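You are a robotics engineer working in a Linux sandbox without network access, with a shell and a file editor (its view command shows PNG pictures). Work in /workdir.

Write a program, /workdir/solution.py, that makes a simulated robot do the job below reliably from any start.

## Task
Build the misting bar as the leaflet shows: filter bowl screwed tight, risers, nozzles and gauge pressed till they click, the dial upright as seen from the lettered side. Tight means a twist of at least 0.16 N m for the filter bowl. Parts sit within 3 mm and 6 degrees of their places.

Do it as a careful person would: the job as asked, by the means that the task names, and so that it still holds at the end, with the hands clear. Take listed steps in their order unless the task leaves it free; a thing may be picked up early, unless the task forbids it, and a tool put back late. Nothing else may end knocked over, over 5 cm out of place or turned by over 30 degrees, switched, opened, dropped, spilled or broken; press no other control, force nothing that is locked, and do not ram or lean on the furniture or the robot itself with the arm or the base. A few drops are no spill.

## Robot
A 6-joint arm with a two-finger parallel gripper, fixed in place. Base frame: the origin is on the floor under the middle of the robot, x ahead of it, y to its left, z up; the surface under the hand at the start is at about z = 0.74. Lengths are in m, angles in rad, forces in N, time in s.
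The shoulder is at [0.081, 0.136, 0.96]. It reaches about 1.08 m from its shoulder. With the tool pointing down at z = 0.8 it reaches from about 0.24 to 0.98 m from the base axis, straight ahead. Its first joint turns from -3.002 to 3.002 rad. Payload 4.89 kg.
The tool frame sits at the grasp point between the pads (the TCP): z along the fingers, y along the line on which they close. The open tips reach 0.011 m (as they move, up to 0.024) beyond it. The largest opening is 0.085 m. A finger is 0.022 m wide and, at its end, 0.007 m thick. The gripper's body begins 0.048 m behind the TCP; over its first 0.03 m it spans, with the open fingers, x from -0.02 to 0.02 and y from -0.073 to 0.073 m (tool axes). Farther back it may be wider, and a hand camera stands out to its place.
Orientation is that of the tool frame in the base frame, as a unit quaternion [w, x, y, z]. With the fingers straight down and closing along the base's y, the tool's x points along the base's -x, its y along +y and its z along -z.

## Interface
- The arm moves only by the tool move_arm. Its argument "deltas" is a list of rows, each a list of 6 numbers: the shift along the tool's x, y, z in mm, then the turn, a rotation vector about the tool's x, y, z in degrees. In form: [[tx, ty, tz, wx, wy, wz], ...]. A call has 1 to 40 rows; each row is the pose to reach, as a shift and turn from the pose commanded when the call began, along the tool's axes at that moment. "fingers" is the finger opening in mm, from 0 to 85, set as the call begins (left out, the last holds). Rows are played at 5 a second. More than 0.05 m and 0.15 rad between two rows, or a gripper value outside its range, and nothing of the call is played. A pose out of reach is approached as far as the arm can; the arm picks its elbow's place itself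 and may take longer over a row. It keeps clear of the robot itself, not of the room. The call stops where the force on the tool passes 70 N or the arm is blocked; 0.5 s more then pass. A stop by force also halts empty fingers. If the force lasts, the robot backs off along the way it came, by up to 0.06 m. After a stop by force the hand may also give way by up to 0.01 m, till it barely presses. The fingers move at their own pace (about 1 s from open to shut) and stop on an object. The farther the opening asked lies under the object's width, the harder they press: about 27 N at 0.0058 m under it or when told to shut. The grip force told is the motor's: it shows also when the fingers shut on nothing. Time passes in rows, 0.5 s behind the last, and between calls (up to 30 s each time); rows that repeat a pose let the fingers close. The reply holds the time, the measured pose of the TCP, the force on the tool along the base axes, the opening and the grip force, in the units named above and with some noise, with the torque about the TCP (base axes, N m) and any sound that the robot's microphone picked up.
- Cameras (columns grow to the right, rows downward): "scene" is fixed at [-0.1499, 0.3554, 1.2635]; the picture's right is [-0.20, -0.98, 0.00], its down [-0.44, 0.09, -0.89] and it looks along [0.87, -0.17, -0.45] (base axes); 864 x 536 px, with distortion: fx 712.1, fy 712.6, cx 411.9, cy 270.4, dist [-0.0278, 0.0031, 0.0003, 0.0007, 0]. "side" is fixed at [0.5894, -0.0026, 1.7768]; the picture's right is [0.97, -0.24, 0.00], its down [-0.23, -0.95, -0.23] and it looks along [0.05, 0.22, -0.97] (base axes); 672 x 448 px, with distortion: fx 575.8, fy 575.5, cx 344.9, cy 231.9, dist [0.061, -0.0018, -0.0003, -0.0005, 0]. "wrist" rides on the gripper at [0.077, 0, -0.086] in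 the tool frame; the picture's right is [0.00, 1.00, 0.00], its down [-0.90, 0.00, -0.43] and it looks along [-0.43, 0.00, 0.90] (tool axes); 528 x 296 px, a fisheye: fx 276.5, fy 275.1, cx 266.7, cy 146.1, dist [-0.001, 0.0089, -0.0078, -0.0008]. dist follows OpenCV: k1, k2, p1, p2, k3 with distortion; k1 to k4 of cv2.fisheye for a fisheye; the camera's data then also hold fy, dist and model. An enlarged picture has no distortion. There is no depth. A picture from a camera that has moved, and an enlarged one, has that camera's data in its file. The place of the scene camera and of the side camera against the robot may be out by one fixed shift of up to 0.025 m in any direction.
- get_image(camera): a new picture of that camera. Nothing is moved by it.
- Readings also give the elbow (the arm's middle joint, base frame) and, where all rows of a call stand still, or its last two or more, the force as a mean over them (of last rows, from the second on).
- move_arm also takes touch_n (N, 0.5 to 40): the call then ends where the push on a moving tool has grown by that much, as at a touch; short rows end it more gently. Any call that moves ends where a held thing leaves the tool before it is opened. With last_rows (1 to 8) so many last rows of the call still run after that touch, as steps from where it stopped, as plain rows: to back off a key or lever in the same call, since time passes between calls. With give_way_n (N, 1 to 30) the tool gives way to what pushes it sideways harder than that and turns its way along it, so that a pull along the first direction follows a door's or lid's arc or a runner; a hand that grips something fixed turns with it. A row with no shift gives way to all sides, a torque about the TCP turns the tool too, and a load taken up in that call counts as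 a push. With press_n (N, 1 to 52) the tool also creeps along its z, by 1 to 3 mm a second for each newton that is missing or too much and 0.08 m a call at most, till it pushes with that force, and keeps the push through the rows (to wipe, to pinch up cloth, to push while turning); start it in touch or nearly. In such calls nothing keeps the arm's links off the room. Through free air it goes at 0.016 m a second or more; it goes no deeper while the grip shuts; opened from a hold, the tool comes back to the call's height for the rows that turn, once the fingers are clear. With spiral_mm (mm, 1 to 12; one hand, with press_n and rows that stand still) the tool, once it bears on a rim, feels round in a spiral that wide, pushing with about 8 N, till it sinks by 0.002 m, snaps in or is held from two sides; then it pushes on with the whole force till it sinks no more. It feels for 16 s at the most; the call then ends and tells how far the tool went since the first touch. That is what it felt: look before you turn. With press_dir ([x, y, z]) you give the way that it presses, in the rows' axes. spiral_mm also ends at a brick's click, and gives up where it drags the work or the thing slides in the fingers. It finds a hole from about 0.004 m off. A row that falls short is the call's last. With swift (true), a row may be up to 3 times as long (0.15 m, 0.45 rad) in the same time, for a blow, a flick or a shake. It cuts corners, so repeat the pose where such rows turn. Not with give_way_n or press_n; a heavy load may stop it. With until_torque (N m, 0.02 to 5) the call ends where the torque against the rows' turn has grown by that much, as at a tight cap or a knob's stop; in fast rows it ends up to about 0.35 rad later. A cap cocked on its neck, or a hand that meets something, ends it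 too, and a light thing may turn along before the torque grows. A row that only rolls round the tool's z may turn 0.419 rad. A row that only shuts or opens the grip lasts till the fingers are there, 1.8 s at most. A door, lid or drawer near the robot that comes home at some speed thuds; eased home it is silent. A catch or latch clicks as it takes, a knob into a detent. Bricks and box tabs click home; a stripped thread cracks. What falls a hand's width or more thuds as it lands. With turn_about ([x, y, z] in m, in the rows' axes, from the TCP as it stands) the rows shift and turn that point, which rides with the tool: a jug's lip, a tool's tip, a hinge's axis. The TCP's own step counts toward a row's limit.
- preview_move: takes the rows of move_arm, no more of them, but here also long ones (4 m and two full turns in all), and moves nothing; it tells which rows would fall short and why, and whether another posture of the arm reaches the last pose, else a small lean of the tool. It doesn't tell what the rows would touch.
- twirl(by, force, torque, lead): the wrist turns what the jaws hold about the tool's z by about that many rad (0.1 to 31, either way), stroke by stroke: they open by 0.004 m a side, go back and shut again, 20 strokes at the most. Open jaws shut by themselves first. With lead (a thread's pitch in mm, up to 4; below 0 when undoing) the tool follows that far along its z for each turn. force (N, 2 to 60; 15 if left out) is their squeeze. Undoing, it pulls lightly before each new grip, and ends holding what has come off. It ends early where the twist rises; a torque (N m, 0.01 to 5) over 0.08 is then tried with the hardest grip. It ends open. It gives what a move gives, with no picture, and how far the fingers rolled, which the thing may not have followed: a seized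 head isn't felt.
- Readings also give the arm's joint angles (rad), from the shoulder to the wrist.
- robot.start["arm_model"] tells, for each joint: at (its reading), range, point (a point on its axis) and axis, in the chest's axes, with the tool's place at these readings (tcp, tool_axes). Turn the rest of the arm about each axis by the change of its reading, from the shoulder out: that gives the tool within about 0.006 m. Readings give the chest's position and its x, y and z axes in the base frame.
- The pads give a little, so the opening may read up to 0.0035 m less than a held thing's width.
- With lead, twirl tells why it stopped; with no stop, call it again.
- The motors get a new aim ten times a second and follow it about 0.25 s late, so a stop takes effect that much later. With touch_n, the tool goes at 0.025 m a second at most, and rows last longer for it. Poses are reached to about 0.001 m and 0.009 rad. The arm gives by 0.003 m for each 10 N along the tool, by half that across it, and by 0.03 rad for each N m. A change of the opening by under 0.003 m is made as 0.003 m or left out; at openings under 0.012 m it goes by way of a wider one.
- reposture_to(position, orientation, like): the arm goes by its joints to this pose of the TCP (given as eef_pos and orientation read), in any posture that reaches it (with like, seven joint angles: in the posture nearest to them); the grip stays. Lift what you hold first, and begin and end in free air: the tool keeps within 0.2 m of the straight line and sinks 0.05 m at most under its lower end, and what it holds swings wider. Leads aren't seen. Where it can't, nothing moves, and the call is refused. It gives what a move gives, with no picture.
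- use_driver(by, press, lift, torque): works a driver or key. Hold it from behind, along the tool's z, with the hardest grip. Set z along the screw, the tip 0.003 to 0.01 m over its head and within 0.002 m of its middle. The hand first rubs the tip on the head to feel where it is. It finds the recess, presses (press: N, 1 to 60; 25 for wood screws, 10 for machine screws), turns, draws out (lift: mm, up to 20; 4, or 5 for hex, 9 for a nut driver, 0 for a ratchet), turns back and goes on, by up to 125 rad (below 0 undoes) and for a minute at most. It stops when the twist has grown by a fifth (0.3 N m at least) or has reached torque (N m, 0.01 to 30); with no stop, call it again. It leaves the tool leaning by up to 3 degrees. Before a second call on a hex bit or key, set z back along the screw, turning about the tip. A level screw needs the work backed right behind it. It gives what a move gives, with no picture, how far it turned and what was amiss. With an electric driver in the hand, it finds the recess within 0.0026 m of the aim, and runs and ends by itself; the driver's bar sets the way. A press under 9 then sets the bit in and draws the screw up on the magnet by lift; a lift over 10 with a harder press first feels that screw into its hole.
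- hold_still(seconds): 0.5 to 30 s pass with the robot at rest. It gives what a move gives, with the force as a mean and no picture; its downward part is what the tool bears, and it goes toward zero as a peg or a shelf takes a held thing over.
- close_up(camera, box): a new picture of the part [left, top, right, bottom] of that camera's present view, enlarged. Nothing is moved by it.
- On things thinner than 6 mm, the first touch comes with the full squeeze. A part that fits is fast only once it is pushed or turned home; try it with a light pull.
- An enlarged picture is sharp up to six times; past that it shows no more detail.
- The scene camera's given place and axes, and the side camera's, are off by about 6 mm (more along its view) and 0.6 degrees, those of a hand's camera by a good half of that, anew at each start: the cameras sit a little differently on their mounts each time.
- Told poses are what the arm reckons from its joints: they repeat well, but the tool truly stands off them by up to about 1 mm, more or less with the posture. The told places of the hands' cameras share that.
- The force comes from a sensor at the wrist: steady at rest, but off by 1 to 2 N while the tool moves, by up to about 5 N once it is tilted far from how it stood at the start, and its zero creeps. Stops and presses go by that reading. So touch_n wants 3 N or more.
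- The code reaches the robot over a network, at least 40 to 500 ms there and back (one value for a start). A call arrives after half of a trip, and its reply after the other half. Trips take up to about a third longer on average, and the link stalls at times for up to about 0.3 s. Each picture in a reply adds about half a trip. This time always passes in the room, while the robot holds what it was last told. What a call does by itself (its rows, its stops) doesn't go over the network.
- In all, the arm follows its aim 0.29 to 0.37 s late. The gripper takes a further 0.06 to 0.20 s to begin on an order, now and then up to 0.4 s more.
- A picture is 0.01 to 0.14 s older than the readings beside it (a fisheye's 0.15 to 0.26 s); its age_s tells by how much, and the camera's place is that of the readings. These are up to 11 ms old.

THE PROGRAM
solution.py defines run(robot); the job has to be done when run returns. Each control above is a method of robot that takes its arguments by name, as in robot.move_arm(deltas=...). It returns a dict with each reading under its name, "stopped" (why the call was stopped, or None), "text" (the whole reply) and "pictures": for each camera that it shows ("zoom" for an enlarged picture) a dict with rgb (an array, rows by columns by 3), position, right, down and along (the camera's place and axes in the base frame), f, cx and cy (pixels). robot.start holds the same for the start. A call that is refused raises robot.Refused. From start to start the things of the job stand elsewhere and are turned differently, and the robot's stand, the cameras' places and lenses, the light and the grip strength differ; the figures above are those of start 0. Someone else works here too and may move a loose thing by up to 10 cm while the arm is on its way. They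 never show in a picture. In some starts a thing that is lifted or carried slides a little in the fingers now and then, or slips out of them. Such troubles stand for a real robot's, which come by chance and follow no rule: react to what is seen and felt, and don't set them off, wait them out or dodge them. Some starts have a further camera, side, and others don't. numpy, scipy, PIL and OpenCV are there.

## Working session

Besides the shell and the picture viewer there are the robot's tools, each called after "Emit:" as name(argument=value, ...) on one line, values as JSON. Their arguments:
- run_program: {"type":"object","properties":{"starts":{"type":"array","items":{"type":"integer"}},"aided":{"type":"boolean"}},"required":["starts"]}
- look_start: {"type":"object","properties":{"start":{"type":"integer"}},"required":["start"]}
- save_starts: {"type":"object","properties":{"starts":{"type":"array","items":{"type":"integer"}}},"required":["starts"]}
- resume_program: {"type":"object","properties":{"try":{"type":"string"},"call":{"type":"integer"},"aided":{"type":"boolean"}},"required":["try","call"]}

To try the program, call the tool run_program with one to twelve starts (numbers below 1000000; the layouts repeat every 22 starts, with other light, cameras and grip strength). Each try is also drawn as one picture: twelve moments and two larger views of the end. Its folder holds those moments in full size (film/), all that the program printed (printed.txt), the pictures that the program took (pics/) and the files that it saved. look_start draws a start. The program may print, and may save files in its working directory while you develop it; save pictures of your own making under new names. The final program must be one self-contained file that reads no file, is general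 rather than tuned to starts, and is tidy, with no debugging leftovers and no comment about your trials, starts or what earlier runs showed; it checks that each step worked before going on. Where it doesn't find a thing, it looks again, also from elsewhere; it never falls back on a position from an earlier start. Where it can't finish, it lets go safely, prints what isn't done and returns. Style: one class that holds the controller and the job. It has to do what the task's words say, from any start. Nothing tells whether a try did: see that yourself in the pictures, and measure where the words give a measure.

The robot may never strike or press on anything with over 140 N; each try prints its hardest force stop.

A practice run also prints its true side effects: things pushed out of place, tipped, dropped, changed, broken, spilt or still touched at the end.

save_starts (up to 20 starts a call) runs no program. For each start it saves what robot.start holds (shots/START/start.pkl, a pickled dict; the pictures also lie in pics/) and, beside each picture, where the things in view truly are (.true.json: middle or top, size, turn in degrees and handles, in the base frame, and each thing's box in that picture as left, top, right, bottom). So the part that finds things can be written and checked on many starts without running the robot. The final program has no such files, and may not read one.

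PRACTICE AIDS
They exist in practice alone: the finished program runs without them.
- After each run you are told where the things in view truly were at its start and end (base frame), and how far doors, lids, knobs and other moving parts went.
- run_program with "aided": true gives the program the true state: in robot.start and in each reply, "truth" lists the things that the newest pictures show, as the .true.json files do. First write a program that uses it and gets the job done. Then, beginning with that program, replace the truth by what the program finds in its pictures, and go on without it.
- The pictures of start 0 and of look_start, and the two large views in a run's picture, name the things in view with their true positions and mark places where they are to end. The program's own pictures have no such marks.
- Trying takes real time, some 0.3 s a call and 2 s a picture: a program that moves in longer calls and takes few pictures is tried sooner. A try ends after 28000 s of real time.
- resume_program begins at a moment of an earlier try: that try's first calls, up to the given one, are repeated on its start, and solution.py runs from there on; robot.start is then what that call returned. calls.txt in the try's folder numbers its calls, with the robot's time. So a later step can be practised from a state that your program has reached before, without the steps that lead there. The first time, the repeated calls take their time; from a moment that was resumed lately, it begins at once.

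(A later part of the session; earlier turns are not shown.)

```bash
cd /workdir; sed -n 420,900p core.py
```

```text
        """Middles and areas, in pixels, of the patches of the given colours."""
        mask = ((picture.classes & paint > 0) & np.isinf(picture.near)).astype(np.uint8)
        if paint == ORANGE:
            mask = cv2.morphologyEx(mask, cv2.MORPH_CLOSE, np.ones((int(picture.f / 25),) * 2))
        _, _, sizes, middles = cv2.connectedComponentsWithStats(cv2.morphologyEx(mask, cv2.MORPH_OPEN, np.ones((3, 3))))
        return middles[1:], sizes[1:, cv2.CC_STAT_AREA]

    # ---- fitting shapes to pictures ----

    @staticmethod
    def depth_in(part, points):
        """How far points lie inside the part, across its axis; negative outside."""
        offset = points - part.foot
        height = offset @ part.axis
        wall = np.interp(height, part.shape.h + np.arange(len(part.shape.h)) * 1e-9, part.shape.r, -1, -1)
        return wall - np.linalg.norm(offset - height[..., None] * part.axis, axis=-1)

    @staticmethod
    def samples(part, eye):
        """Rows of a point, a contour direction and a colour: the part's rims, its outlines from the eye, its skin."""
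        h, r, paint = part.shape.h, part.shape.r, part.shape.paint
        rise = (eye - part.foot) @ part.axis
        toward = eye - part.foot - rise * part.axis
        far = np.linalg.norm(toward) + 1e-9
        toward, aside = toward / far, np.cross(part.axis, toward / far)
        rows = []

        def add(height, radius, angle, sweep=0.0, climb=0.0, flare=0.0, colour=0):
            height, radius, angle = (v.reshape(-1, 1) for v in np.broadcast_arrays(height, radius, angle))
            out = np.cos(angle) * toward + np.sin(angle) * aside
            run = sweep * (np.cos(angle) * aside - np.sin(angle) * toward) + climb * part.axis + flare * out
            rows.append(np.hstack([part.foot + height * part.axis + radius * out, run, colour + 0 * angle]))

        for k in range(len(h) - 1):
            band, flare = h[k + 1] - h[k], r[k + 1] - r[k]
            if r[k] > 0:
                add(h[k], r[k], np.linspace(0, 2 * np.pi, int(np.clip(r[k] / MM * 4, 12, 48)), endpoint=False), 1.0)
            cosine = (r[k] + flare / max(band, 1e-9) * (rise - h[k])) / far
            if band > 2.5 * MM and abs(cosine) < 1:
                share = np.linspace(0, 1, int(min(band / MM / 1.5, 24)) + 2)[1:-1, None]
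                add(h[k] + share * band, r[k] + share * flare, np.arccos(cosine) * np.array([-1, 1]), 0, band, flare)
            if paint[k + 1] and np.hypot(band, flare) > 2.5 * MM:
                share = np.linspace(0, 1, int(np.hypot(band, flare) / MM / 8) + 3)[1:-1, None]
                spread = np.linspace(-1, 1, 5) * (0.8 if band > abs(flare) else 2.5)
                add(h[k] + share * band, r[k] + share * flare, spread, colour=paint[k + 1])
        return np.vstack(rows)

    def sketch(self, parts, picture):
        """What the picture should show of the parts: contour points with their normals, and coloured skin points."""
        eye, visible = self.camera(picture)[0], []
        for part in parts:
            rows = self.samples(part, eye)
            rows = rows[self.lookup(picture, rows[:, :3], picture.near)[1]]
            sight = rows[:, None, :3] + unit(eye - rows[:, None, :3]) * np.geomspace(0.5 * MM, 0.1, 20)[:, None]
            seen = np.all(self.depth_in(part, sight) < 0.1 * MM, axis=1)
            seen[seen] = np.all(self.solids(sight[seen, 5:], parts) > -0.7 * MM, axis=1)
            visible.append(rows[seen])
        rows = np.vstack(visible)
        rim, skin = rows[rows[:, 6] == 0], rows[rows[:, 6] > 0]
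        if len(rim) < 12:
            return None
        pixels, depth = self.project(picture, rim[:, :3])
        along = unit(self.project(picture, rim[:, :3] + MM * unit(rim[:, 3:6]))[0] - pixels + 1e-9)
        return Record(points=rim[:, :3], pixels=pixels, along=along, normal=along[:, ::-1] * [1, -1],
                      scale=np.mean(depth) / picture.f, skin=self.project(picture, skin[:, :3])[0],
                      paint=skin[:, 6].astype(np.uint16))

    @staticmethod
    def read(layer, pixels, how=cv2.INTER_LINEAR):
        return cv2.remap(layer, pixels.astype(np.float32), None, how, borderMode=cv2.BORDER_REPLICATE)

    def align(self, picture, sketch, slack):
        """The shift, in pixels and within the slack, at which the sketch suits the picture best, and how well."""
        step = max(int(round(0.8 * MM / sketch.scale)), 1)
        if step not in picture.blurred:
            picture.blurred[step] = cv2.GaussianBlur(picture.tones, (0, 0), 0.5 * step)
        count = int(slack / sketch.scale / step)
        shifts = step * np.mgrid[-count:count + 1, -count:count + 1].reshape(2, -1).T
        spots, stride = sketch.pixels[::2, None] + shifts, step * sketch.normal[::2, None]
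        contrast = self.read(picture.blurred[step], spots + stride) - self.read(picture.blurred[step], spots - stride)
        edges = np.tanh(np.linalg.norm(contrast, axis=2) / 0.15).mean(axis=0)
        colours = 0.5
        if len(sketch.skin):
            classes = self.read(picture.classes, sketch.skin[:, None] + shifts, cv2.INTER_NEAREST)
            colours = np.mean(classes & sketch.paint[:, None] > 0, axis=0)
        score = edges * (0.2 + 0.8 * colours)
        return shifts[np.argmax(score)], score.max()

    def edges(self, picture, sketch, shift, reach):
        """For each contour point, the pixel of the nearest strong edge and that edge's weight."""
        window = max(reach / sketch.scale, 1.5)
        steps = np.arange(-int(2 * window) - 6, int(2 * window) + 7) / 2
        spots = (sketch.pixels + shift)[:, None] + steps[:, None] * sketch.normal[:, None]
        strip = sum(self.read(picture.tones, spots + aside * sketch.along[:, None]) for aside in (-1.5, 0, 1.5)) / 3
        slope = np.linalg.norm(ndimage.gaussian_filter1d(strip, 1.6, axis=1, order=1), axis=2)
        before, here, after, steps = slope[:, :-2], slope[:, 1:-1], slope[:, 2:], steps[1:-1]
        peaks = (here >= np.maximum(before, after)) & (np.abs(steps) <= window)
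        merit = peaks * np.sqrt(here) * np.exp(-0.5 * (steps / window) ** 2)
        best = np.arange(len(merit)), np.argmax(merit, axis=1)
        fine = (after[best] - before[best]) / np.maximum(4 * here[best] - 2 * before[best] - 2 * after[best], 1e-6)
        offset = steps[best[1]] + np.clip(fine, -0.5, 0.5) / 2
        weight = np.clip(here[best] * max(0.4 * MM / sketch.scale, 1) / 0.012 - 0.3, 0, 1) * peaks[best]
        return sketch.pixels + shift + offset[:, None] * sketch.normal, weight

    def fit(self, parts, pictures, spread, slack, frame=np.eye(3), mount_spread=(), pivot=None):
        """Moves the parts as one until their contours lie on the pictures' edges; returns how well they then suit.

        spread holds the expected error of three shifts and three turns along the frame's axes. With mount_spread, the
        camera's mount is adjusted too.
        """
        pivot = np.mean([middle(part) for part in parts], axis=0) if pivot is None else pivot
        scale = np.r_[spread, mount_spread]
        total = np.zeros(len(scale))

        def moved(points, change):
            return pivot + frame @ change[:3] + (points - pivot) @ turn(frame @ change[3:6]).T

        for free, reach in ((slack, 2 * MM), (slack / 3, 1.5 * MM), (0, 1.2 * MM), (0, 0.8 * MM), (0, 0.6 * MM)):
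            misses, slopes, weights = [], [], []
            for picture in pictures:
                sketch = self.sketch(parts, picture)
                if sketch is None:
                    continue
                found, weight = self.edges(picture, sketch, self.align(picture, sketch, free)[0] if free else 0, reach)
                noise = np.hypot(0.15 * MM / sketch.scale, 0.3)
                trials = np.array([dot(self.project(picture, moved(sketch.points, change), self.mount + np.resize(
                    change[6:], 6))[0] - found, sketch.normal) / noise
                    for change in np.vstack([0 * scale, 1e-5 * np.eye(len(scale))])])
                misses.append(trials[0])
                slopes.append((trials[1:] - trials[0]).T / 1e-5 * scale)
                weights.append(weight * min(25 / len(weight), 1))
            if not misses:
                return 0.0
            miss, slope, weight = map(np.concatenate, (misses, slopes, weights))
            step = np.zeros(len(scale))
            for limit in (40, 15, 8, 5, 3.5, 3) if free else (4, 3, 2.5, 2.5):
                trust = weight / (1 + ((miss + slope @ step) / limit) ** 2) ** 2
                step = -np.linalg.solve(slope.T * trust @ slope + np.eye(len(scale)), slope.T @ (trust * miss) + total)
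            total, step = total + step, step * scale
            for part in parts:
                part.foot, part.axis = moved(part.foot, step), turn(frame @ step[3:6]) @ part.axis
            pivot = pivot + frame @ step[:3]
            self.mount = self.mount + np.resize(step[6:], 6)
        return self.suits(parts, pictures, 0)

    def suits(self, parts, pictures, slack):
        """How well the parts, as they are placed, suit the pictures that show them: from 0 to 1."""
        sketches = [(picture, self.sketch(parts, picture)) for picture in pictures]
        scores = [(self.align(picture, sketch, slack)[1], len(sketch.points)) for picture, sketch in sketches if sketch]
        return sum(score * count for score, count in scores) / (sum(count for _, count in scores) + 10)

    def photo(self, target, radius):
        """An enlarged picture from the hand camera that shows a ball about the target."""
        seen = LENS_AXES @ ((target - self.p) @ self.R - LENS)
        aside = np.hypot(seen[0], seen[1]) + 1e-9
        centre = seen[:2] / aside * np.arctan2(aside, seen[2]) * self.lens["f"] + [self.lens["cx"], self.lens["cy"]]
        size = np.array(self.lens["rgb"].shape[1::-1])
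        half = max(np.arctan2(radius, np.linalg.norm(seen)) * self.lens["f"], 40)
        centre = np.clip(centre, 10, size - 10)
        box = np.r_[np.maximum(centre - half, 0), np.minimum(centre + half, size)]
        shot = self.robot.close_up(camera="wrist", box=[int(v) for v in box])["pictures"]["zoom"]
        picture = self.develop(shot, self.wood)
        self.mask_hand(picture)
        return picture

    def viewpoint(self, target, distance, direction, roll=None):
        """Moves the camera to look at the target from as near the given direction as it can."""
        grid = np.meshgrid(np.radians([0, 15, 30, 45]), np.radians(np.arange(0, 360, 30)),
                           np.radians(np.arange(0, 360, 30)), [1.0, 1.2])
        tilt, azimuth, yaw, stretch = (g.ravel() for g in grid)
        R = turn(tilt[:, None] * heading(azimuth)) @ turn(yaw[:, None] * UP) @ np.diag([-1.0, 1.0, -1.0])
        sight = R @ unit(np.array([-0.3, 0.0, 1.0]))
        q = self.postures(target - distance * stretch[:, None] * sight - R @ LENS, R)
        cost = np.arccos(np.clip(-sight @ unit(direction), -1, 1)) + (stretch - 1) + 0.03 * np.abs(q - self.q).sum(1)
        if roll is not None:
            cost += 0.3 * np.abs(q[:, 5] - roll)
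        cost[self.clearance(q, OPEN) < 0.016] = np.inf
        return any(np.isfinite(cost[k]) and self.travel(q[k], OPEN) for k in np.argsort(cost)[:3])

    # ---- finding the bench ----

    def bench(self, x, y, z=0.0):
        """A point of the manifold's frame in the base frame."""
        return self.origin + np.stack(np.broadcast_arrays(x, y, z), -1) @ self.axes.T

    def spot_manifold(self, picture):
        """Looks for the row of brass ports on its grey plate; returns a score from 0 to 1, the origin and the axes."""
        eye, rays = self.rays(picture, np.argwhere(picture.classes & YELLOW)[:, ::-1])
        rays = rays[rays[:, 2] < -0.1]
        if not len(rays):
            return 0.0, self.origin, self.axes
        brass = eye + rays * (TABLE_Z + BAR_TOP + 0.010 - eye[2]) / rays[:, 2:]
        brass = np.unique(np.round(brass / 0.006), axis=0) * [0.006, 0.006, 0] + TABLE_Z * UP
        brass = brass[::len(brass) // 500 + 1]
        angles = np.radians(np.arange(0, 360, 2))
        origins = brass[:, None, None] - PORTS[:, None, None] * heading(angles)
        origins, angles = origins.reshape(-1, 3), np.resize(angles, origins.size // 3)
        scores = np.ones(len(origins))
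        for paint, floor, marks in (
                (NEUTRAL, 0.1, [(x, y, 0.008) for x in np.linspace(-0.175, 0.16, 4) for y in (-0.038, 0.038)]),
                (WOOD, 0.2, [(x, y, 0.0) for x in np.linspace(-0.175, 0.16, 8) for y in (-0.057, 0.057)]),
                (YELLOW, 0.3, [(x + side, side, 0.046) for x in PORTS for side in (-0.005, 0.005)]),
                (DARK, 0.2, [(SPIGOT + x, y, 0.042) for x in (-0.008, 0.008) for y in (-0.008, 0.008)]),
                (WOOD, 0.4, [(x, y, 0.0) for x in (-0.2, -0.22) for y in (-0.035, 0, 0.035)])):
            x, y, z = np.array(marks).T[:, :, None, None]
            points = origins + x * heading(angles) + y * heading(angles + np.pi / 2) + z * UP
            classes, seen = self.lookup(picture, points, picture.classes)
            scores *= floor + (1 - floor) * np.mean(seen & (classes & paint > 0), axis=0)
            best = np.argsort(-scores)[:len(scores) // 4 + 1]
            origins, angles, scores = origins[best], angles[best], scores[best]
        return scores[0], origins[0], turn(angles[0] * UP)

    def flatten(self, picture, layer, height, cell=CELL):
        """A layer of the picture as a map of the bench, for what lies at the given height."""
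        eye, axes = self.camera(picture)
        lens = np.array([[picture.f, 0, picture.centre[0]], [0, picture.f, picture.centre[1]], [0, 0, 1]])
        plane = np.column_stack([cell * self.axes[:, :2], self.bench(*MAP_CORNER, height) - eye])
        size = [round(side / cell) for side in MAP_SIZE]
        return cv2.warpPerspective(layer, lens @ axes @ plane, size, flags=cv2.INTER_NEAREST | cv2.WARP_INVERSE_MAP)

    def place_manifold(self, origin, axes):
        """Takes this as the manifold's pose, and puts its body, ports and spigot there."""
        self.origin, self.axes = origin, axes
        self.body = [Record(middle=self.bench(*(low + high) / 2), half=(high - low) / 2, axes=axes) for low, high in BODY]
        self.fittings = [piece("port", self.bench(x, 0, BAR_TOP)) for x in PORTS]
        self.fittings.append(piece("spigot", self.bench(SPIGOT, 0, BAR_TOP)))

    def register(self, pictures, slack, mount_spread=()):
        """Fits the manifold's pose to the pictures; returns how well it then suits them."""
        spread = [slack, slack, MM, 0.0003, 0.0003, 4 * slack]
        score = self.fit(self.fittings, pictures, spread, slack, mount_spread=mount_spread)
        along = self.fittings[-1].foot - self.fittings[0].foot
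        axes = turn(np.arctan2(along[1], along[0]) * UP)
        self.place_manifold(self.fittings[2].foot - axes @ [PORTS[2], 0, BAR_TOP], axes)
        return score

    def find_racks(self, pictures):
        """Finds the racks, which lie along the manifold, by their edges and by being redder than the table."""
        sums = 0.0
        for picture in pictures:
            wooden = (picture.classes & WOOD > 0) & np.isinf(picture.near)
            redness = picture.tones[..., 1] - 0.4 * picture.tones[..., 2]
            layers = self.flatten(picture, np.dstack([wooden, redness, picture.tones[..., 0]]), RACK_TOP, MM)
            wooden, redness, light = cv2.split(layers)
            slopes = [np.tanh(np.abs(cv2.Sobel(light, -1, *way, ksize=5)) / 2) for way in ((1, 0), (0, 1))]
            sums = sums + np.dstack([wooden, np.clip(redness / 0.03, 0, 1), *slopes]) * wooden[..., None]
        redness, ends, sides = cv2.split(sums[..., 1:] / np.maximum(sums[..., :1], 2))
        self.racks = []
        for length, width in RACKS:
            end, side = cv2.blur(ends, (1, width)), cv2.blur(sides, (length, 1))
            score = (cv2.blur(redness, (length, width)) * np.roll(end, length // 2, 1) * np.roll(end, -length // 2, 1)
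                     * np.roll(side, width // 2, 0) * np.roll(side, -width // 2, 0))
            row, column = np.unravel_index(score.argmax(), score.shape)
            if score[row, column] > 0.06:
                redness[row - width:row + width, column - length // 2:column + length // 2] = 0
                centre = self.bench(*(MAP_CORNER + MM * np.array([column, row])), RACK_TOP / 2)
                self.racks.append(Record(middle=centre, half=np.r_[length * MM, width * MM, RACK_TOP] / 2,
                                         axes=self.axes))

    # ---- finding the parts ----

    def sightings(self, pictures, paint, form):
        """Points where patches of this colour, about the size of this shape, are seen from several sides."""
        views = []
        for picture in pictures:
            middles, areas = self.blobs(picture, paint)
            eye, rays = self.rays(picture, middles)
            areas = areas * ((eye[2] - self.origin[2]) / picture.f / rays[:, 2]) ** 2 / form.radius
            keep = (rays[:, 2] < -0.3) & (areas > 0.8 * form.radius) & (areas < 3 * form.length + 5 * form.radius)
            if keep.any():
                views.append((eye, rays[keep]))
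        if not views:
            return []
        heights = self.origin[2] + np.arange(2, 110, 2) * MM
        points = np.vstack([eye + rays[:, None] * ((heights - eye[2]) / rays[:, 2:])[..., None] for eye, rays in views])
        votes = 0.0
        for eye, rays in views:
            miss = dot(points - eye, points - eye) - ((points - eye) @ rays.T).max(axis=2) ** 2
            votes = votes + np.exp(-miss / (0.002 + 0.1 * form.length) ** 2)
        points, votes = points[np.arange(len(points)), votes.argmax(axis=1)], votes.max(axis=1)
        share = votes / np.maximum(sum(self.lookup(picture, points, picture.near)[1] for picture in pictures), 2)
        found = []
        for k in np.argsort(-votes):
            if votes[k] > 1.4 and share[k] > 0.25 and all(np.linalg.norm(points[k] - p) > 0.015 for p in found):
                found.append(points[k])
        return found

    def recognise(self, name, point, height, pictures):
        """The part in the pose that suits the pictures best, with this height of its axis near the point."""
        pictures = [picture for picture in pictures if self.lookup(picture, point, picture.near)[1]]
        trials = [piece(name, point - height * axis, axis)
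                  for axis in np.vstack([UP, -UP, heading(np.radians(np.arange(0, 360, 20)))])]
        trials += [piece(name, np.r_[point[:2], self.origin[2] + level]) for level in (0, RACK_TOP - STEM)]
        for trial in trials:
            low, high, radius = trial.shape.bands
            lowest = np.minimum(low * trial.axis[2], high * trial.axis[2]) - radius * np.hypot(*trial.axis[:2])
            trial.foot[2] = max(trial.foot[2], self.origin[2] - lowest.min())
        for few, keep in ((pictures[::len(pictures) // 2 + 1], 8), (pictures, 3)):
            trials = sorted(trials, key=lambda trial: -self.suits([trial], few, 0.004))[:keep]
        for trial in trials:
            trial.score = self.fit([trial], pictures, [0.005] * 3 + [0.15] * 3, 0.004)
        part = max(trials, key=lambda trial: trial.score)
        if name == "cartridge" and part.axis[2] < 0:
            part.foot, part.axis = part.foot + part.axis * part.shape.length, -part.axis
        return part

    def plausible(self, part):
        """Whether the part rests on something and shares its place with nothing else."""
        skin = self.samples(part, part.foot + UP)[:, :3]
        return (part.score > 0.45 and self.solids(skin, self.parts, 0.01).min() < 0.005
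                and self.solids(middle(part), [part]) > 0.001)

    def find_parts(self, names, pictures):
        """Adds to the known parts those of the given names that the pictures show; a name may come more than once."""
        for name in dict.fromkeys(names):
            found = []
            for paint, height in SHAPES[name].keys:
                for point in self.sightings(pictures, paint, SHAPES[name]):
                    if sum(part.score > 0.65 for part in found) >= names.count(name):
                        break
                    taken = any(self.gap_to(part, point) < 0.002 and part.score > 0.6 for part in found)
                    if not taken and self.solids(point) > 0.001 and not self.on_map(self.clutter, point):
                        found += filter(self.plausible, [self.recognise(name, point, height * MM, pictures)])
            found.sort(key=lambda part: -part.score)
            for _ in range(names.count(name)):
                self.parts += [part for part in found if self.plausible(part) and not any(part is known for known in self.parts)][:1]

    # ---- mapping what else is in the way ----

    def on_map(self, layer, points):
        cells = np.rint((((points - self.origin) @ self.axes)[..., :2] - MAP_CORNER) / CELL).astype(int)
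        column, row = np.moveaxis(np.clip(cells, 0, [len(MAP_X) - 1, len(MAP_Y) - 1]), -1, 0)
        return layer[row, column]

    def hidden(self, pictures, heights):
        """For each height, the cells that no picture sees through to the bare table or to a known thing."""
        corners = np.mgrid[-1:2:2, -1:2:2, -1:2:2].reshape(3, -1).T
        hidden = np.ones((len(heights), len(MAP_Y), len(MAP_X)), bool)
        for picture in pictures:
            bare = (picture.classes & WOOD > 0) & (picture.tones[..., 1] + picture.tones[..., 2] > -0.07)
            bare = (bare & (picture.tones[..., 0] > -0.35)).astype(np.uint8)
            known = [box.middle + corners * box.half @ box.axes.T for box in self.body + self.racks]
            known += [self.samples(part, picture.position)[:, :3] for part in self.fittings + self.parts]
            for pixels, depth in (self.project(picture, points) for points in known):
                if depth.min() > 0.05:
                    outline = cv2.convexHull(pixels.astype(np.int32))
                    cv2.polylines(cv2.fillConvexPoly(bare, outline, 1), [outline], True, 1, 9)
            bare = cv2.erode(bare * np.isinf(picture.near), np.ones((3, 3)))
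            bare = cv2.morphologyEx(bare, cv2.MORPH_OPEN, np.ones((9, 9)))
            hidden &= [self.flatten(picture, bare, height) == 0 for height in heights]
        return hidden

    def find_clutter(self, pictures):
        """Marks the cells that lie off the table or under big things such as the leaflet."""
        hidden = self.hidden(pictures, [0.0])[0]
        self.clutter = cv2.morphologyEx(hidden.astype(np.uint8), cv2.MORPH_OPEN, np.ones((17, 17))) > 0
        self.table_end = MAP_X[np.sum(~hidden, axis=0) * CELL > 0.15].max()
        self.table_front = MAP_Y[np.sum(~hidden, axis=1) * CELL > 0.25].min()

    def map_obstacles(self, pictures):
        """Works out the distance to everything on the table that is neither the manifold, a rack nor a part."""
        x, y = np.meshgrid(MAP_X, MAP_Y)
        heights = np.arange(0, CLUTTER_TOP, 2 * CELL)
        blocked = self.hidden(pictures, heights) & (y > self.table_front + 0.015) & (x < self.table_end - 0.015)
        footprint = ndimage.binary_opening(blocked[0] & blocked[1], np.ones((5, 5)))
        near = ndimage.distance_transform_edt(~footprint) * CELL < 0.045
        for level, height in enumerate(heights):
            blocked[level] &= near if height < 0.14 else blocked[level - 1]
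        # The leaflet stands behind the manifold and leans back from its lower edge.
        labels = ndimage.label(self.clutter & (y > 0.04) & (y < 0.3) & (x < self.table_end - 0.015))[0]
        behind = labels[(labels > 0) & (np.abs(x) < 0.2)]
        if len(behind) * CELL ** 2 > 0.005:
            leaflet = labels == np.bincount(behind).argmax()
            columns = leaflet.any(axis=0)
            slope, offset = stats.theilslopes(MAP_Y[leaflet.argmax(axis=0)][columns], MAP_X[columns], method="joint")[:2]
            above = heights[:, None, None] > 0.012 + LEAFLET_SLOPE * (y - offset - slope * x)
            blocked &= ~(above & (ndimage.distance_transform_edt(~leaflet) * CELL < 0.05))
        blocked = ndimage.binary_opening(blocked, np.ones((1, 2, 2)))[:, ::2, ::2]
        self.distances = ndimage.distance_transform_edt(~blocked).astype(np.float32) * 2 * CELL - CELL

    # ---- surveying ----

    def fixed_views(self):
        """Pictures from the cameras in the room, and then from the hand as it turns on the spot."""
        for camera, shot in self.robot.start["pictures"].items():
            if camera != "wrist":
                box = [0, 0, *shot["rgb"].shape[1::-1]]
                yield self.develop(self.robot.close_up(camera=camera, box=box)["pictures"]["zoom"])
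        for roll in (0.0, -1.4, -2.8, 1.4, 2.8):
            self.follow(self.between([self.q, np.r_[self.q[:5], roll]]), fingers=OPEN / MM)
            yield self.photo(self.p + self.R @ [0, 0, 0.3], 0.5)

    def find_manifold(self):
        """Spots the manifold from afar and makes sure of it from above; returns that picture."""
        self.play(*self.line(self.p, self.R, np.r_[self.p[:2], max(self.p[2], TABLE_Z + 0.34)], self.R, 0.04))
        for picture in self.fixed_views():
            for _ in range(3):
                score, origin, axes = self.spot_manifold(picture)
                if score < 0.17:
                    break
                self.place_manifold(origin, axes)
                if np.isfinite(picture.near).any() and score > 0.28 and self.register([picture], 0.012) > 0.2:
                    return picture
                self.viewpoint(self.origin, 0.46, self.axes @ [0, -0.5, 1], 0.0)
                picture = self.photo(self.origin, 0.36)
        raise RuntimeError("the manifold is nowhere to be seen")

    def sweep(self, views, close_ups=None):
        """Takes the pictures of a survey, and some of the ports alone if given a list for them."""
        for (x, y), lean, roll in SURVEY:
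            if self.viewpoint(self.bench(x, y), 0.46, self.axes @ np.r_[lean, 1], roll):
                views.append(self.photo(self.bench(x, y), 0.30))
                if close_ups is not None and roll != 0 or close_ups is not None and abs(lean[1]) > 0.6:
                    close_ups.append(self.photo(self.bench(-0.1 if x < 0 else 0.09, 0, 0.04), 0.09))
                if self.distances is None and len(views) < 4:
                    self.find_clutter(views)
        return views

    def survey(self):
        """Learns where the manifold, the racks, the parts and all else stand, and how the hand camera sits."""
        views, close_ups = [self.find_manifold()], []
        self.wood = views[0].wood
        self.find_clutter(views)
        self.sweep(views, close_ups)
        if self.register(views + close_ups, 0.014, [0.003] * 3 + [0.006] * 3) < 0.3:
            raise RuntimeError("the manifold cannot be measured")
        self.find_racks(views)
        self.find_clutter(views)
        self.find_parts(KIT, views)
        self.map_obstacles(views)

    def forget(self, part):
        """Drops a part from the known ones, and notes where to look for it."""
        self.parts = [other for other in self.parts if other is not part]
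        self.last_seen = np.r_[middle(part)[:2], self.origin[2]]
        self.held = None if part is self.held else self.held

    def loose(self, name):
        return [part for part in self.parts if part.name == name and not part.seated]

    def take_stock(self, pictures):
        """Forgets loose parts that the pictures no longer show in their places, and looks for all that are missing."""
        for part in [part for part in self.parts if not part.seated]:
            showing = [picture for picture in pictures if self.lookup(picture, middle(part), picture.near)[1]]
            if len(showing) > 1 and self.suits([part], showing, 0.002) < 0.35:
                self.forget(part)
        missing = list(KIT)
        for part in self.parts:
            missing.remove(part.name)
        self.find_parts(missing, pictures)

    def locate(self, name):
        """A loose part of this name. Where a part has gone missing, it looks there first, and then everywhere."""
        if self.last_seen is not None:
            spot, self.last_seen, pictures = self.last_seen, None, []
            for lean in ((0, -0.7), (0.5, 0.2), (-0.5, 0.2), (0, 0)):
                if self.viewpoint(spot, 0.34, self.axes @ np.r_[lean, 1]):
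                    pictures.append(self.photo(spot, 0.19))
            self.take_stock(pictures)
            self.last_seen = None
        if not self.loose(name):
            self.take_stock(self.sweep([]))
        if not self.loose(name):
            raise RuntimeError("it is nowhere to be seen")
        return max(self.loose(name), key=lambda part: part.score)

    def study(self, part):
        """Measures a part anew, in any pose, from here and from a little aside; returns the pictures."""
        radius = part.shape.length / 2 + 0.02
        pictures = [self.photo(middle(part), radius)]
        shifts = np.array([(0, 1, 0), (0, -1, 0), (1, 0, 0), (-1, 0, 0)]) @ self.R.T * [0.045, 0.045, 0] + 0.02 * UP
        q = self.postures(self.p + shifts, np.repeat(self.R[None], len(shifts), 0))
        best = np.argmax(self.clearance(q, OPEN, reach=0.015) - 0.0001 * np.arange(len(q)))
        if np.all(np.isfinite(q[best])) and self.travel(q[best], OPEN):
            pictures.append(self.photo(middle(part), radius))
        others, self.parts = self.parts, [other for other in self.parts if other is not part]
        found = piece(part.name, part.foot, part.axis)
        found.score = self.fit([found], pictures, [0.004] * 3 + [0.1] * 3, 0.008)
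        if not part.seated:
            found = max(found, self.recognise(part.name, middle(found), part.shape.length / 2, pictures),
                        key=lambda trial: trial.score + 0.03 * trial.axis[2])
```

```bash
cd /workdir; sed -n 900,1333p core.py
```

```text
                        key=lambda trial: trial.score + 0.03 * trial.axis[2])
        present = min(self.suits([found], [picture], 0) for picture in pictures) > 0.4
        self.parts = others
        if not present:
            self.forget(part)
            raise RuntimeError("it is not where it was")
        part.foot, part.axis, part.score = found.foot, found.axis, found.score
        return pictures

    # ---- planning grasps ----

    def grasps(self, form):
        """Ways to hold a shape across its axis: its foot and axis in the tool frame, and how firm the hold is."""
        grid = np.meshgrid(np.radians(np.arange(-165, 181, 15)), np.arange(-9, 10, 3) * MM, np.arange(-2, 25, 2) * MM)
        angle, aside, deep = (g.ravel() for g in grid)
        axis = np.stack([np.sin(angle), 0 * angle, -np.cos(angle)], -1)
        foot = np.stack([aside, 0 * aside, self.tip(form.girth) - deep], -1) - form.grip * axis
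        heights = np.arange(0.25, form.length / MM, 0.5) * MM
        line = foot[:, None] + heights[:, None] * axis[:, None]
        back = self.tip(form.girth) - line[..., 2]
        on_pad = np.minimum.reduce([0.011 - np.abs(line[..., 0]), back, 0.037 - back])
        excess = np.interp(heights, form.h, form.r) - form.girth / 2
        contact = np.sum(np.clip(on_pad / 0.006, 0, 1) * (np.abs(excess) < 0.3 * MM), axis=1) * 0.5 * MM
        keep = (contact > 1.5 * MM) & ~np.any((on_pad > -0.003) & (excess > 0.3 * MM), axis=1)
        firm = np.sqrt(np.minimum(contact / min(contact.max(), 0.02), 1)) - 8 * np.abs(aside) - 2 * np.abs(deep - 0.013)
        return Record(foot=foot[keep], axis=axis[keep], firm=firm[keep])

    def poses(self, grasps, foot, axis):
        """Tool poses for each grasp, at each azimuth about the axis, of a part that is placed thus."""
        first = across(axis)[0] if abs(axis[2]) < 0.9 else unit(np.cross(axis, np.cross(self.R[:, 1], axis)))
        y = turn(AZIMUTHS[:, None] * axis) @ first
        world = np.stack([np.cross(y, axis), y, 0 * y + axis], -1)
        inner = np.reshape(grasps.axis, (-1, 3))
        y = unit([0, 1, 0] - inner * inner[:, 1:2])
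        R = world @ np.stack([np.cross(y, inner), y, inner], -2)[:, None]
        return foot - (R @ np.reshape(grasps.foot, (-1, 1, 3, 1)))[..., 0], R

    def ease(self, p, R, part, opening, rise, placed=True):
        """How well tool poses suit closing on the part, and rising from there: 0 at best, minus infinity at worst."""
        size, p, R = p.shape[:-1], p.reshape(-1, 3), R.reshape(-1, 3, 3)
        ease = np.full(len(p), -np.inf)
        rows = np.flatnonzero(R[:, 2, 2] < -0.2)
        low, high = self.postures(p[rows], R[rows]), self.postures(p[rows] + rise * UP, R[rows])
        gap = np.where(np.abs(high - low).sum(axis=1) < 2, 1.0, -1.0)
        for q, width, skip in ((low, min(part.shape.girth, opening), [part]), (low, opening, [] if placed else [part]),
                               ((low + high) / 2, opening, [part]), (high, opening, [part])):
            good = gap > 0.5 * MM
            gap[good] = np.minimum(gap[good], self.clearance(q[good], width, skip, 0.005))
        strain = np.maximum(0.6 - high[:, 2], 0) + np.maximum(np.abs(low[:, 4] - 1.5) - 0.8, 0)
        cost = (1.2 * (1 - gap / 0.005) ** 2 + 0.3 * np.arccos(-R[rows, 2, 2].clip(-1)) ** 2 + strain
                + 0.02 * np.abs(high - self.q).sum(axis=1))
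        ease[rows] = np.where(gap > 0.5 * MM, -cost, -np.inf)
        return ease.reshape(size)

    def rests(self, part):
        """Poses in which the part could be laid down in the open, with its top toward the robot or nearly so."""
        spots = self.bench(*np.meshgrid(MAP_X[::4], MAP_Y[MAP_Y > self.table_front + 0.06][::4])).reshape(-1, 3)
        raised = spots + 0.1 * UP
        open_room = np.minimum(self.room(raised) - 0.06, self.room(spots + 0.01 * UP))
        self.origin = self.origin - UP
        free = np.minimum(self.solids(spots + 0.01 * UP, [part], 0.08), open_room).clip(max=0.08)
        self.origin = self.origin + UP
        merit = free - 0.15 * np.abs(np.linalg.norm((spots - SHOULDER)[:, :2], axis=1) - 0.62)
        merit -= 0.02 * np.linalg.norm(spots - part.foot, axis=1)
        rests = []
        for _ in range(3):
            spot = spots[np.argmax(merit)]
            merit[np.linalg.norm(spots - spot, axis=1) < 0.1] = -np.inf
            home = np.arctan2(*(SHOULDER - spot)[1::-1])
            rests += [piece(part.name, spot + part.shape.radius * UP - axis * part.shape.length / 2, axis)
                      for axis in heading(home + np.radians([0, 50, -50, 100, -100]))]
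        return rests

    def choose(self, part, goal):
        """The best grasp that both lifts the part and puts it in the goal's pose, or None."""
        grasps, best = self.grasps(part.shape), None
        p, R = self.poses(grasps, part.foot, part.axis)
        for spare, handicap in ((0.014, 0.0), (0.008, 0.1)):
            opening = 2 * part.shape.radius + spare
            lifting = self.ease(p, R, part, opening, HOVER)
            rows = np.flatnonzero(np.isfinite(lifting).any(axis=1))
            some = Record(foot=grasps.foot[rows], axis=grasps.axis[rows])
            setting = self.ease(*self.poses(some, goal.foot + MM * UP, goal.axis), part, part.shape.girth + 0.01,
                                part.shape.entry + 0.02, False)
            merit = grasps.firm[rows] + lifting[rows].max(axis=1) + setting.max(axis=1) - handicap
            if np.isfinite(merit).any() and (best is None or merit.max() > best.merit):
                row = rows[np.argmax(merit)]
                column = np.argmax(lifting[row])
                best = Record(p=p[row, column], R=R[row, column], opening=opening, merit=merit.max(), goal=goal)
            if best and best.merit > 0.3:
                break
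        return best

    def plan(self, part, goal):
        """A grasp that takes the part to its goal, or else to a rest from which it can be taken better."""
        best = self.choose(part, goal)
        if best is None or best.merit < -0.6:
            for rest in self.rests(part):
                there = self.choose(part, rest)
                if there is None or best and there.merit < best.merit + 0.5:
                    continue
                rest.shape, kept, self.parts = part.shape, self.parts, [p for p in self.parts if p is not part] + [rest]
                onward, self.parts = self.choose(rest, goal), kept
                if onward and onward.merit > (best.merit + 0.5 if best else -0.6):
                    return there
        if best is None:
            raise RuntimeError("there is no way to grasp it")
        return best

    # ---- handling ----

    def go(self, p, R, width):
        """Travels to a tool pose."""
        q = self.postures(p[None], R[None])[0]
        if not (np.all(np.isfinite(q)) and self.travel(q, width)):
            raise RuntimeError("the way is blocked")

    def shift(self, offset, step=0.015, **options):
        return self.play(*self.line(self.p, self.R, self.p + offset, self.R, step), **options)

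    def rise(self, height):
        """Lifts the tool straight up, as far as the arm reaches."""
        for share in (1.0, 0.7, 0.4):
            if np.all(np.isfinite(self.postures(self.p[None] + share * height * UP, self.R[None]))):
                return self.shift(share * height * UP, 0.012)
        return False

    def wait(self, rows=1, **options):
        return self.note(self.robot.move_arm(deltas=[[0.0] * 6] * rows, **options))

    def zero_load(self):
        self.tare, self.load = self.tare + self.load, np.zeros(6)

    def unload(self):
        """Backs off by as much as the arm has given under its load."""
        force = self.load[:3] @ self.R
        if np.linalg.norm(force) > 3:
            self.shift(self.R @ (force * [0.15, 0.15, 0.3]) * MM, 0.003)

    def clasp(self, part, p, R, opening):
        """Comes down on the part from above with the fingers open, and closes them on it."""
        self.go(p + HOVER * UP, R, opening)
        self.zero_load()
        if not self.play(*self.line(self.p, self.R, p, R, 0.004), touch_n=6):
            short = self.p[2] - p[2]
            self.shift(0.0015 * UP)
            if short > 0.003:
                raise RuntimeError("the fingers met something")
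        self.shift(p - self.p if self.p[2] < p[2] + 0.0005 else 0 * UP)
        self.wait(fingers=0)
        self.wait(2)
        if abs(self.width + 0.0005 - part.shape.girth) > 0.0035:
            self.wait(fingers=opening / MM)
            raise RuntimeError("the fingers did not close on it")
        axis = unit(part.axis @ self.R * [1, 0, 1])
        held_at = (part.foot + part.shape.grip * part.axis - self.p) @ self.R * [1, 0, 1]
        self.held, self.grip = part, Record(foot=held_at - part.shape.grip * axis, axis=axis, width=self.width)

    def release(self):
        """Lets go without pushing or pulling, and lifts the hand clear."""
        self.unload()
        part, self.held = self.held, None
        self.wait(fingers=(part.shape.girth + 0.01) / MM)
        self.wait()
        self.rise(HOVER)

    def pick(self, part, goal):
        """Measures the part from close by and lifts it; returns the pose that this grasp can take it to."""
        plan = self.plan(part, goal)
        for _ in range(3):
            self.go(plan.p + (HOVER + 0.02) * UP, plan.R, OPEN)
            self.study(part)
            plan = self.plan(part, goal)
            if np.trace(self.R.T @ plan.R) > 1 + 2 * np.cos(0.6):
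                break
        self.clasp(part, plan.p, plan.R, plan.opening)
        self.rise(HOVER)
        return plan.goal

    def check_grip(self):
        """Measures how the held part sits in the fingers."""
        part = self.held
        picture = self.photo(middle(part), part.shape.length / 2 + 0.015)
        pivot = part.foot + part.shape.grip * part.axis
        trials = []
        for angles, slack in (([0], 0.003), (np.arange(-60, 61, 8), 0.012)):
            for swing in turn(np.radians(angles)[:, None] * self.R[:, 1]):
                trials.append(piece(part.name, pivot + swing @ (part.foot - pivot), swing @ part.axis))
            self.parts = [other for other in self.parts if other is not part]
            for trial in sorted(trials, key=lambda trial: -self.suits([trial], [picture], slack))[:4]:
                spread = [slack / 2, 0.0005, slack / 2, 0.01, 0.1, 0.01]
                trial.score = self.fit([trial], [picture], spread, slack, self.R, pivot=pivot)
            self.parts.append(part)
            best = max(trials, key=lambda trial: trial.score)
            if best.score > 0.62:
                break
        if best.score > 0.4:
            part.foot, part.axis = best.foot, best.axis
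            self.grip.foot, self.grip.axis = (best.foot - self.p) @ self.R, best.axis @ self.R
        return picture

    def bring(self, goal, height):
        """Carries the held part to this height over the goal, however it has come to sit in the fingers."""
        part = self.held
        for _ in range(4):
            p, R = self.poses(self.grip, goal.foot + MM * UP, goal.axis)
            ease = self.ease(p[0], R[0], part, part.shape.girth + 0.01, height, False)
            if not np.isfinite(ease).any():
                raise RuntimeError("it sits badly in the fingers")
            self.go(p[0, np.argmax(ease)] + height * UP, R[0, np.argmax(ease)], self.width)
            picture = self.check_grip()
            if np.linalg.norm(part.foot - goal.foot - height * UP) < 0.008 and part.axis @ goal.axis > np.cos(0.15):
                return picture
        raise RuntimeError("it keeps moving in the fingers")

    def lower(self, goal, height, step, **options):
        """Moves the held part in a straight line to this height over the goal; True if nothing stopped it."""
        R = turn(np.cross(self.held.axis, goal.axis)) @ self.R
        return self.play(*self.line(self.p, self.R, goal.foot + height * UP - R @ self.grip.foot, R, step), **options)

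    def lay_down(self, rest):
        self.bring(rest, 0.03)
        self.lower(rest, 0.006, 0.006)
        self.zero_load()
        self.lower(rest, -0.002, 0.001, touch_n=3)
        self.release()

    def press(self, force, rows=10, **options):
        return self.wait(rows, press_n=force, press_dir=(-UP @ self.R).tolist(), **options)

    def insert(self, goal, stop):
        """Slides the held part onto its seat, to this height over it, feeling for the way in if it lands on the rim."""
        part, entry = self.held, self.held.shape.entry
        picture = self.bring(goal, entry + 0.02)
        if part.name == "gauge":
            swing = turn(self.dial_error(part, picture) * UP)
            R = swing @ turn(np.cross(part.axis, UP)) @ self.R
            p = goal.foot - R @ self.grip.foot
            if self.ease(p, R, part, part.shape.girth + 0.01, entry + 0.02, False) > -1.2:
                self.go(p + (entry + 0.02) * UP, R, self.width)
                self.check_grip()
        self.lower(goal, entry + 0.005, 0.004)
        self.lower(goal, entry + 0.004, 0.004)
        self.zero_load()
        self.clicked = False
        self.lower(goal, stop, 0.0015, touch_n=5)
        if part.foot[2] - goal.foot[2] > max(stop, 0) + 0.005:
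            self.press(9, 3, spiral_mm=4)
        if part.foot[2] - goal.foot[2] > max(stop, 0) + 0.005 and not self.clicked:
            self.rise(0.03)
            raise RuntimeError("it does not go in")

    def swivel(self, part, angle, **options):
        """Turns the hand about the part's upright axis."""
        swings = turn(np.linspace(0, angle, int(abs(angle) / 0.12) + 2)[1:, None] * UP)
        return self.play(part.foot + swings @ (self.p - part.foot), swings @ self.R, **options)

    def stroke(self, part, angle, **options):
        """Grips the part on its seat and turns it by as much of the angle as one stroke allows; keeps holding it."""
        grasps, opening = self.grasps(part.shape), part.shape.girth + 0.012
        p, R = self.poses(grasps, part.foot, UP)
        ease = self.ease(p, R, part, opening, HOVER)
        q = self.joints(p.reshape(-1, 3), R.reshape(-1, 3, 3)).reshape(*ease.shape, 6)
        way, best = int(np.sign(angle)) or 1, (-np.inf, None, 0)
        for steps in range(1, min(int(abs(angle) / AZIMUTHS[1]) + 2, 21)):
            smooth = np.abs(np.roll(q, -way, 1) - q).sum(axis=2) < 1.5
            ease = np.where(smooth, np.minimum(ease, np.roll(ease, -way, 1)), -np.inf)
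            reach = min(steps * AZIMUTHS[1], abs(angle))
            merit = grasps.firm[:, None] + ease + 0.5 * np.log(reach + 0.01)
            if merit.max() > best[0]:
                best = merit.max(), np.unravel_index(merit.argmax(), merit.shape), way * reach
        if best[1] is None:
            raise RuntimeError("there is no room to turn it")
        self.clasp(part, p[best[1]], R[best[1]], opening)
        return self.swivel(part, best[2], **options)

    def push(self, part):
        """Presses the part home from above with the shut fingertips."""
        angle = np.radians([0, 15, -15, 30, -30])
        axis = np.stack([np.sin(angle), 0 * angle, -np.cos(angle)], -1)
        touch = np.stack([-0.005 * np.sign(angle), 0 * angle, 0 * angle + self.tip(0)], -1)
        p, R = self.poses(Record(foot=touch - part.shape.length * axis, axis=axis), part.foot, UP)
        ease = self.ease(p, R, part, 0.0, 0.04, False)
        if not np.isfinite(ease).any():
            raise RuntimeError("there is no room to push it")
        best = np.unravel_index(ease.argmax(), ease.shape)
        self.go(p[best] + 0.03 * UP, R[best], 0.0)
        self.wait(fingers=0)
        self.shift(-0.036 * UP, 0.002, touch_n=4)
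        self.press(36 if part.shape.clicks else 8, 12)
        self.unload()
        self.rise(HOVER)

    # ---- the job ----

    def dial_error(self, gauge, picture):
        """The turn about the vertical that would set the dial upright, read from its red needle."""
        first = unit(np.cross(np.cross(gauge.axis, self.axes[:, 0]), gauge.axis))
        grid = np.mgrid[-140:141, -140:141].transpose(1, 2, 0) * 0.1 * MM
        face = gauge.foot + gauge.shape.length * gauge.axis + grid @ [first, np.cross(gauge.axis, first)]
        tint, seen = self.lookup(picture, face, picture.tones[..., 1])
        seen &= np.linalg.norm(grid, axis=2) < 0.014
        red = tint[seen] - np.median(tint[seen]) if seen.mean() > 0.4 else np.zeros(1)
        if np.percentile(red, 99.5) < 0.08:
            raise RuntimeError("its dial cannot be read")
        spots = grid[seen][red > 0.45 * np.percentile(red, 99.5)]
        way = cv2.fitLine((spots / MM).astype(np.float32), cv2.DIST_HUBER, 0.3, 0.001, 0.001)[:2, 0]
        way = way * np.sign(way @ spots.mean(axis=0))
        return (NEEDLE - np.arctan2(way[1], way[0]) + np.pi) % (2 * np.pi) - np.pi

    def set_dial(self, gauge):
        """Turns the gauge in its port, before it is pressed home, until the dial is upright."""
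        for _ in range(12):
            error = self.dial_error(gauge, self.check_grip() if self.held else self.study(gauge)[0])
            if self.held and abs(error) < np.radians(1.5):
                return
            if not self.held:
                self.stroke(gauge, error)
            elif abs(error) < 0.2:
                self.swivel(gauge, error)
            else:
                self.release()
        raise RuntimeError("its dial does not come upright")

    def tighten(self, bowl, goal):
        """Screws the bowl down, stroke by stroke, until it resists with more than the twist that is asked for."""
        for _ in range(40):
            if self.held:
                self.release()
            bowl.foot, bowl.axis = np.r_[goal.foot[:2], bowl.foot[2]], UP
            if self.stroke(bowl, -2 * np.pi, until_torque=0.25):
                continue
            self.swivel(bowl, -0.1)
            self.wait(2)
            if self.load[5] + np.cross(self.p - bowl.foot, self.load[:3])[2] > TIGHT:
                self.held = None
                self.wait(fingers=(bowl.shape.girth + 0.012) / MM)
                self.rise(HOVER)
                return
        raise RuntimeError("it does not come tight")

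    @staticmethod
    def upright_on(part, goal):
        """Whether the part stands in its seat, home or not."""
        offset = part.foot - goal.foot
        return np.hypot(*offset[:2]) < 0.003 and part.axis[2] > np.cos(0.12) and offset[2] < part.shape.entry - 0.003

    def secure(self, part, goal):
        """Takes a part that is in its seat the rest of the way, lets go of it and checks that it is home."""
        if part.name == "bowl":
            self.tighten(part, goal)
        elif part.name == "gauge" and not self.clicked:
            self.set_dial(part)
        for force in (22, 28):
            if self.held and part.shape.clicks and not self.clicked:
                self.press(force)
        if self.held:
            self.release()
        for pushes in range(3):
            self.wait(fingers=OPEN / MM)
            self.study(part)
            if not self.upright_on(part, goal):
                raise RuntimeError("it is not in its seat")
            home = part.foot[2] - goal.foot[2] < 0.002
            if home and (self.clicked or pushes or not part.shape.clicks):
                part.seated, part.axis = True, UP
                return
            if part.name == "bowl" or pushes == 2:
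                raise RuntimeError("it is not home")
            self.push(part)

    def install(self, name, seat):
        """Fits a part of this name with its foot at the seat; returns the part."""
        goal, failures = piece(name, seat), 0
        stop = {"bowl": THREAD_DEPTH - 0.003, "gauge": 0.005}.get(name, -0.001)
        self.clicked = False
        for _ in range(10):
            try:
                if self.held and failures > 1:
                    failures = 0
                    self.set_aside()
                part = self.held or self.locate(name)
                part = next((other for other in self.loose(name) if self.upright_on(other, goal)), part)
                if not self.held and not self.upright_on(part, goal):
                    reached = self.pick(part, goal)
                    if reached is not goal:
                        self.lay_down(reached)
                        continue
                if self.held:
                    self.insert(goal, stop)
                self.secure(part, goal)
                return part
            except RuntimeError as trouble:
                print(f"{name}: {trouble}")
                failures += 1
                self.back_off(goal)
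        raise RuntimeError(f"the {name} could not be fitted")

    def back_off(self, goal):
        """Gets the hand into free air after a step went wrong; a part that is in its seat is left there."""
        try:
            if self.held and self.upright_on(self.held, goal):
                self.release()
            else:
                self.rise(0.05)
        except RuntimeError as trouble:
            print(f"{goal.name}: {trouble}")

    def set_aside(self):
        """Lays the held part down in the open."""
        part = self.held
        self.check_grip()
        rests = self.rests(part) + [piece(part.name, np.r_[middle(rest)[:2], self.origin[2]])
                                    for rest in self.rests(part)[::5]]
        ease = [self.ease(*self.poses(self.grip, rest.foot + MM * UP, rest.axis), part, part.shape.girth + 0.01, 0.03,
                          False).max() - 0.05 * k for k, rest in enumerate(rests)]
        self.lay_down(rests[np.argmax(ease)])

    def build(self):
        """Fits the parts in the leaflet's order."""
        self.survey()
        self.install("cartridge", self.bench(SPIGOT, 0, BAR_TOP + 0.010))
        self.install("bowl", self.bench(SPIGOT, 0, BAR_TOP))
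        self.install("gauge", self.bench(PORTS[4], 0, BAR_TOP + 0.002))
        ports = dict(zip(COLOURS, PORTS))
        order = sorted(COLOURS, key=lambda colour: SHAPES[f"{colour} riser"].length)
        tops = {}
        for colour in order:
            part = self.install(f"{colour} riser", self.bench(ports[colour], 0, BAR_TOP + 0.002))
            tops[colour] = self.bench(ports[colour], 0, BAR_TOP + 0.002 + part.shape.length)
        for colour in order:
            self.install("strainer", tops[colour] - 0.015 * UP)
        for colour in order:
            self.install(f"{colour} nozzle", tops[colour] - 0.011 * UP)
```

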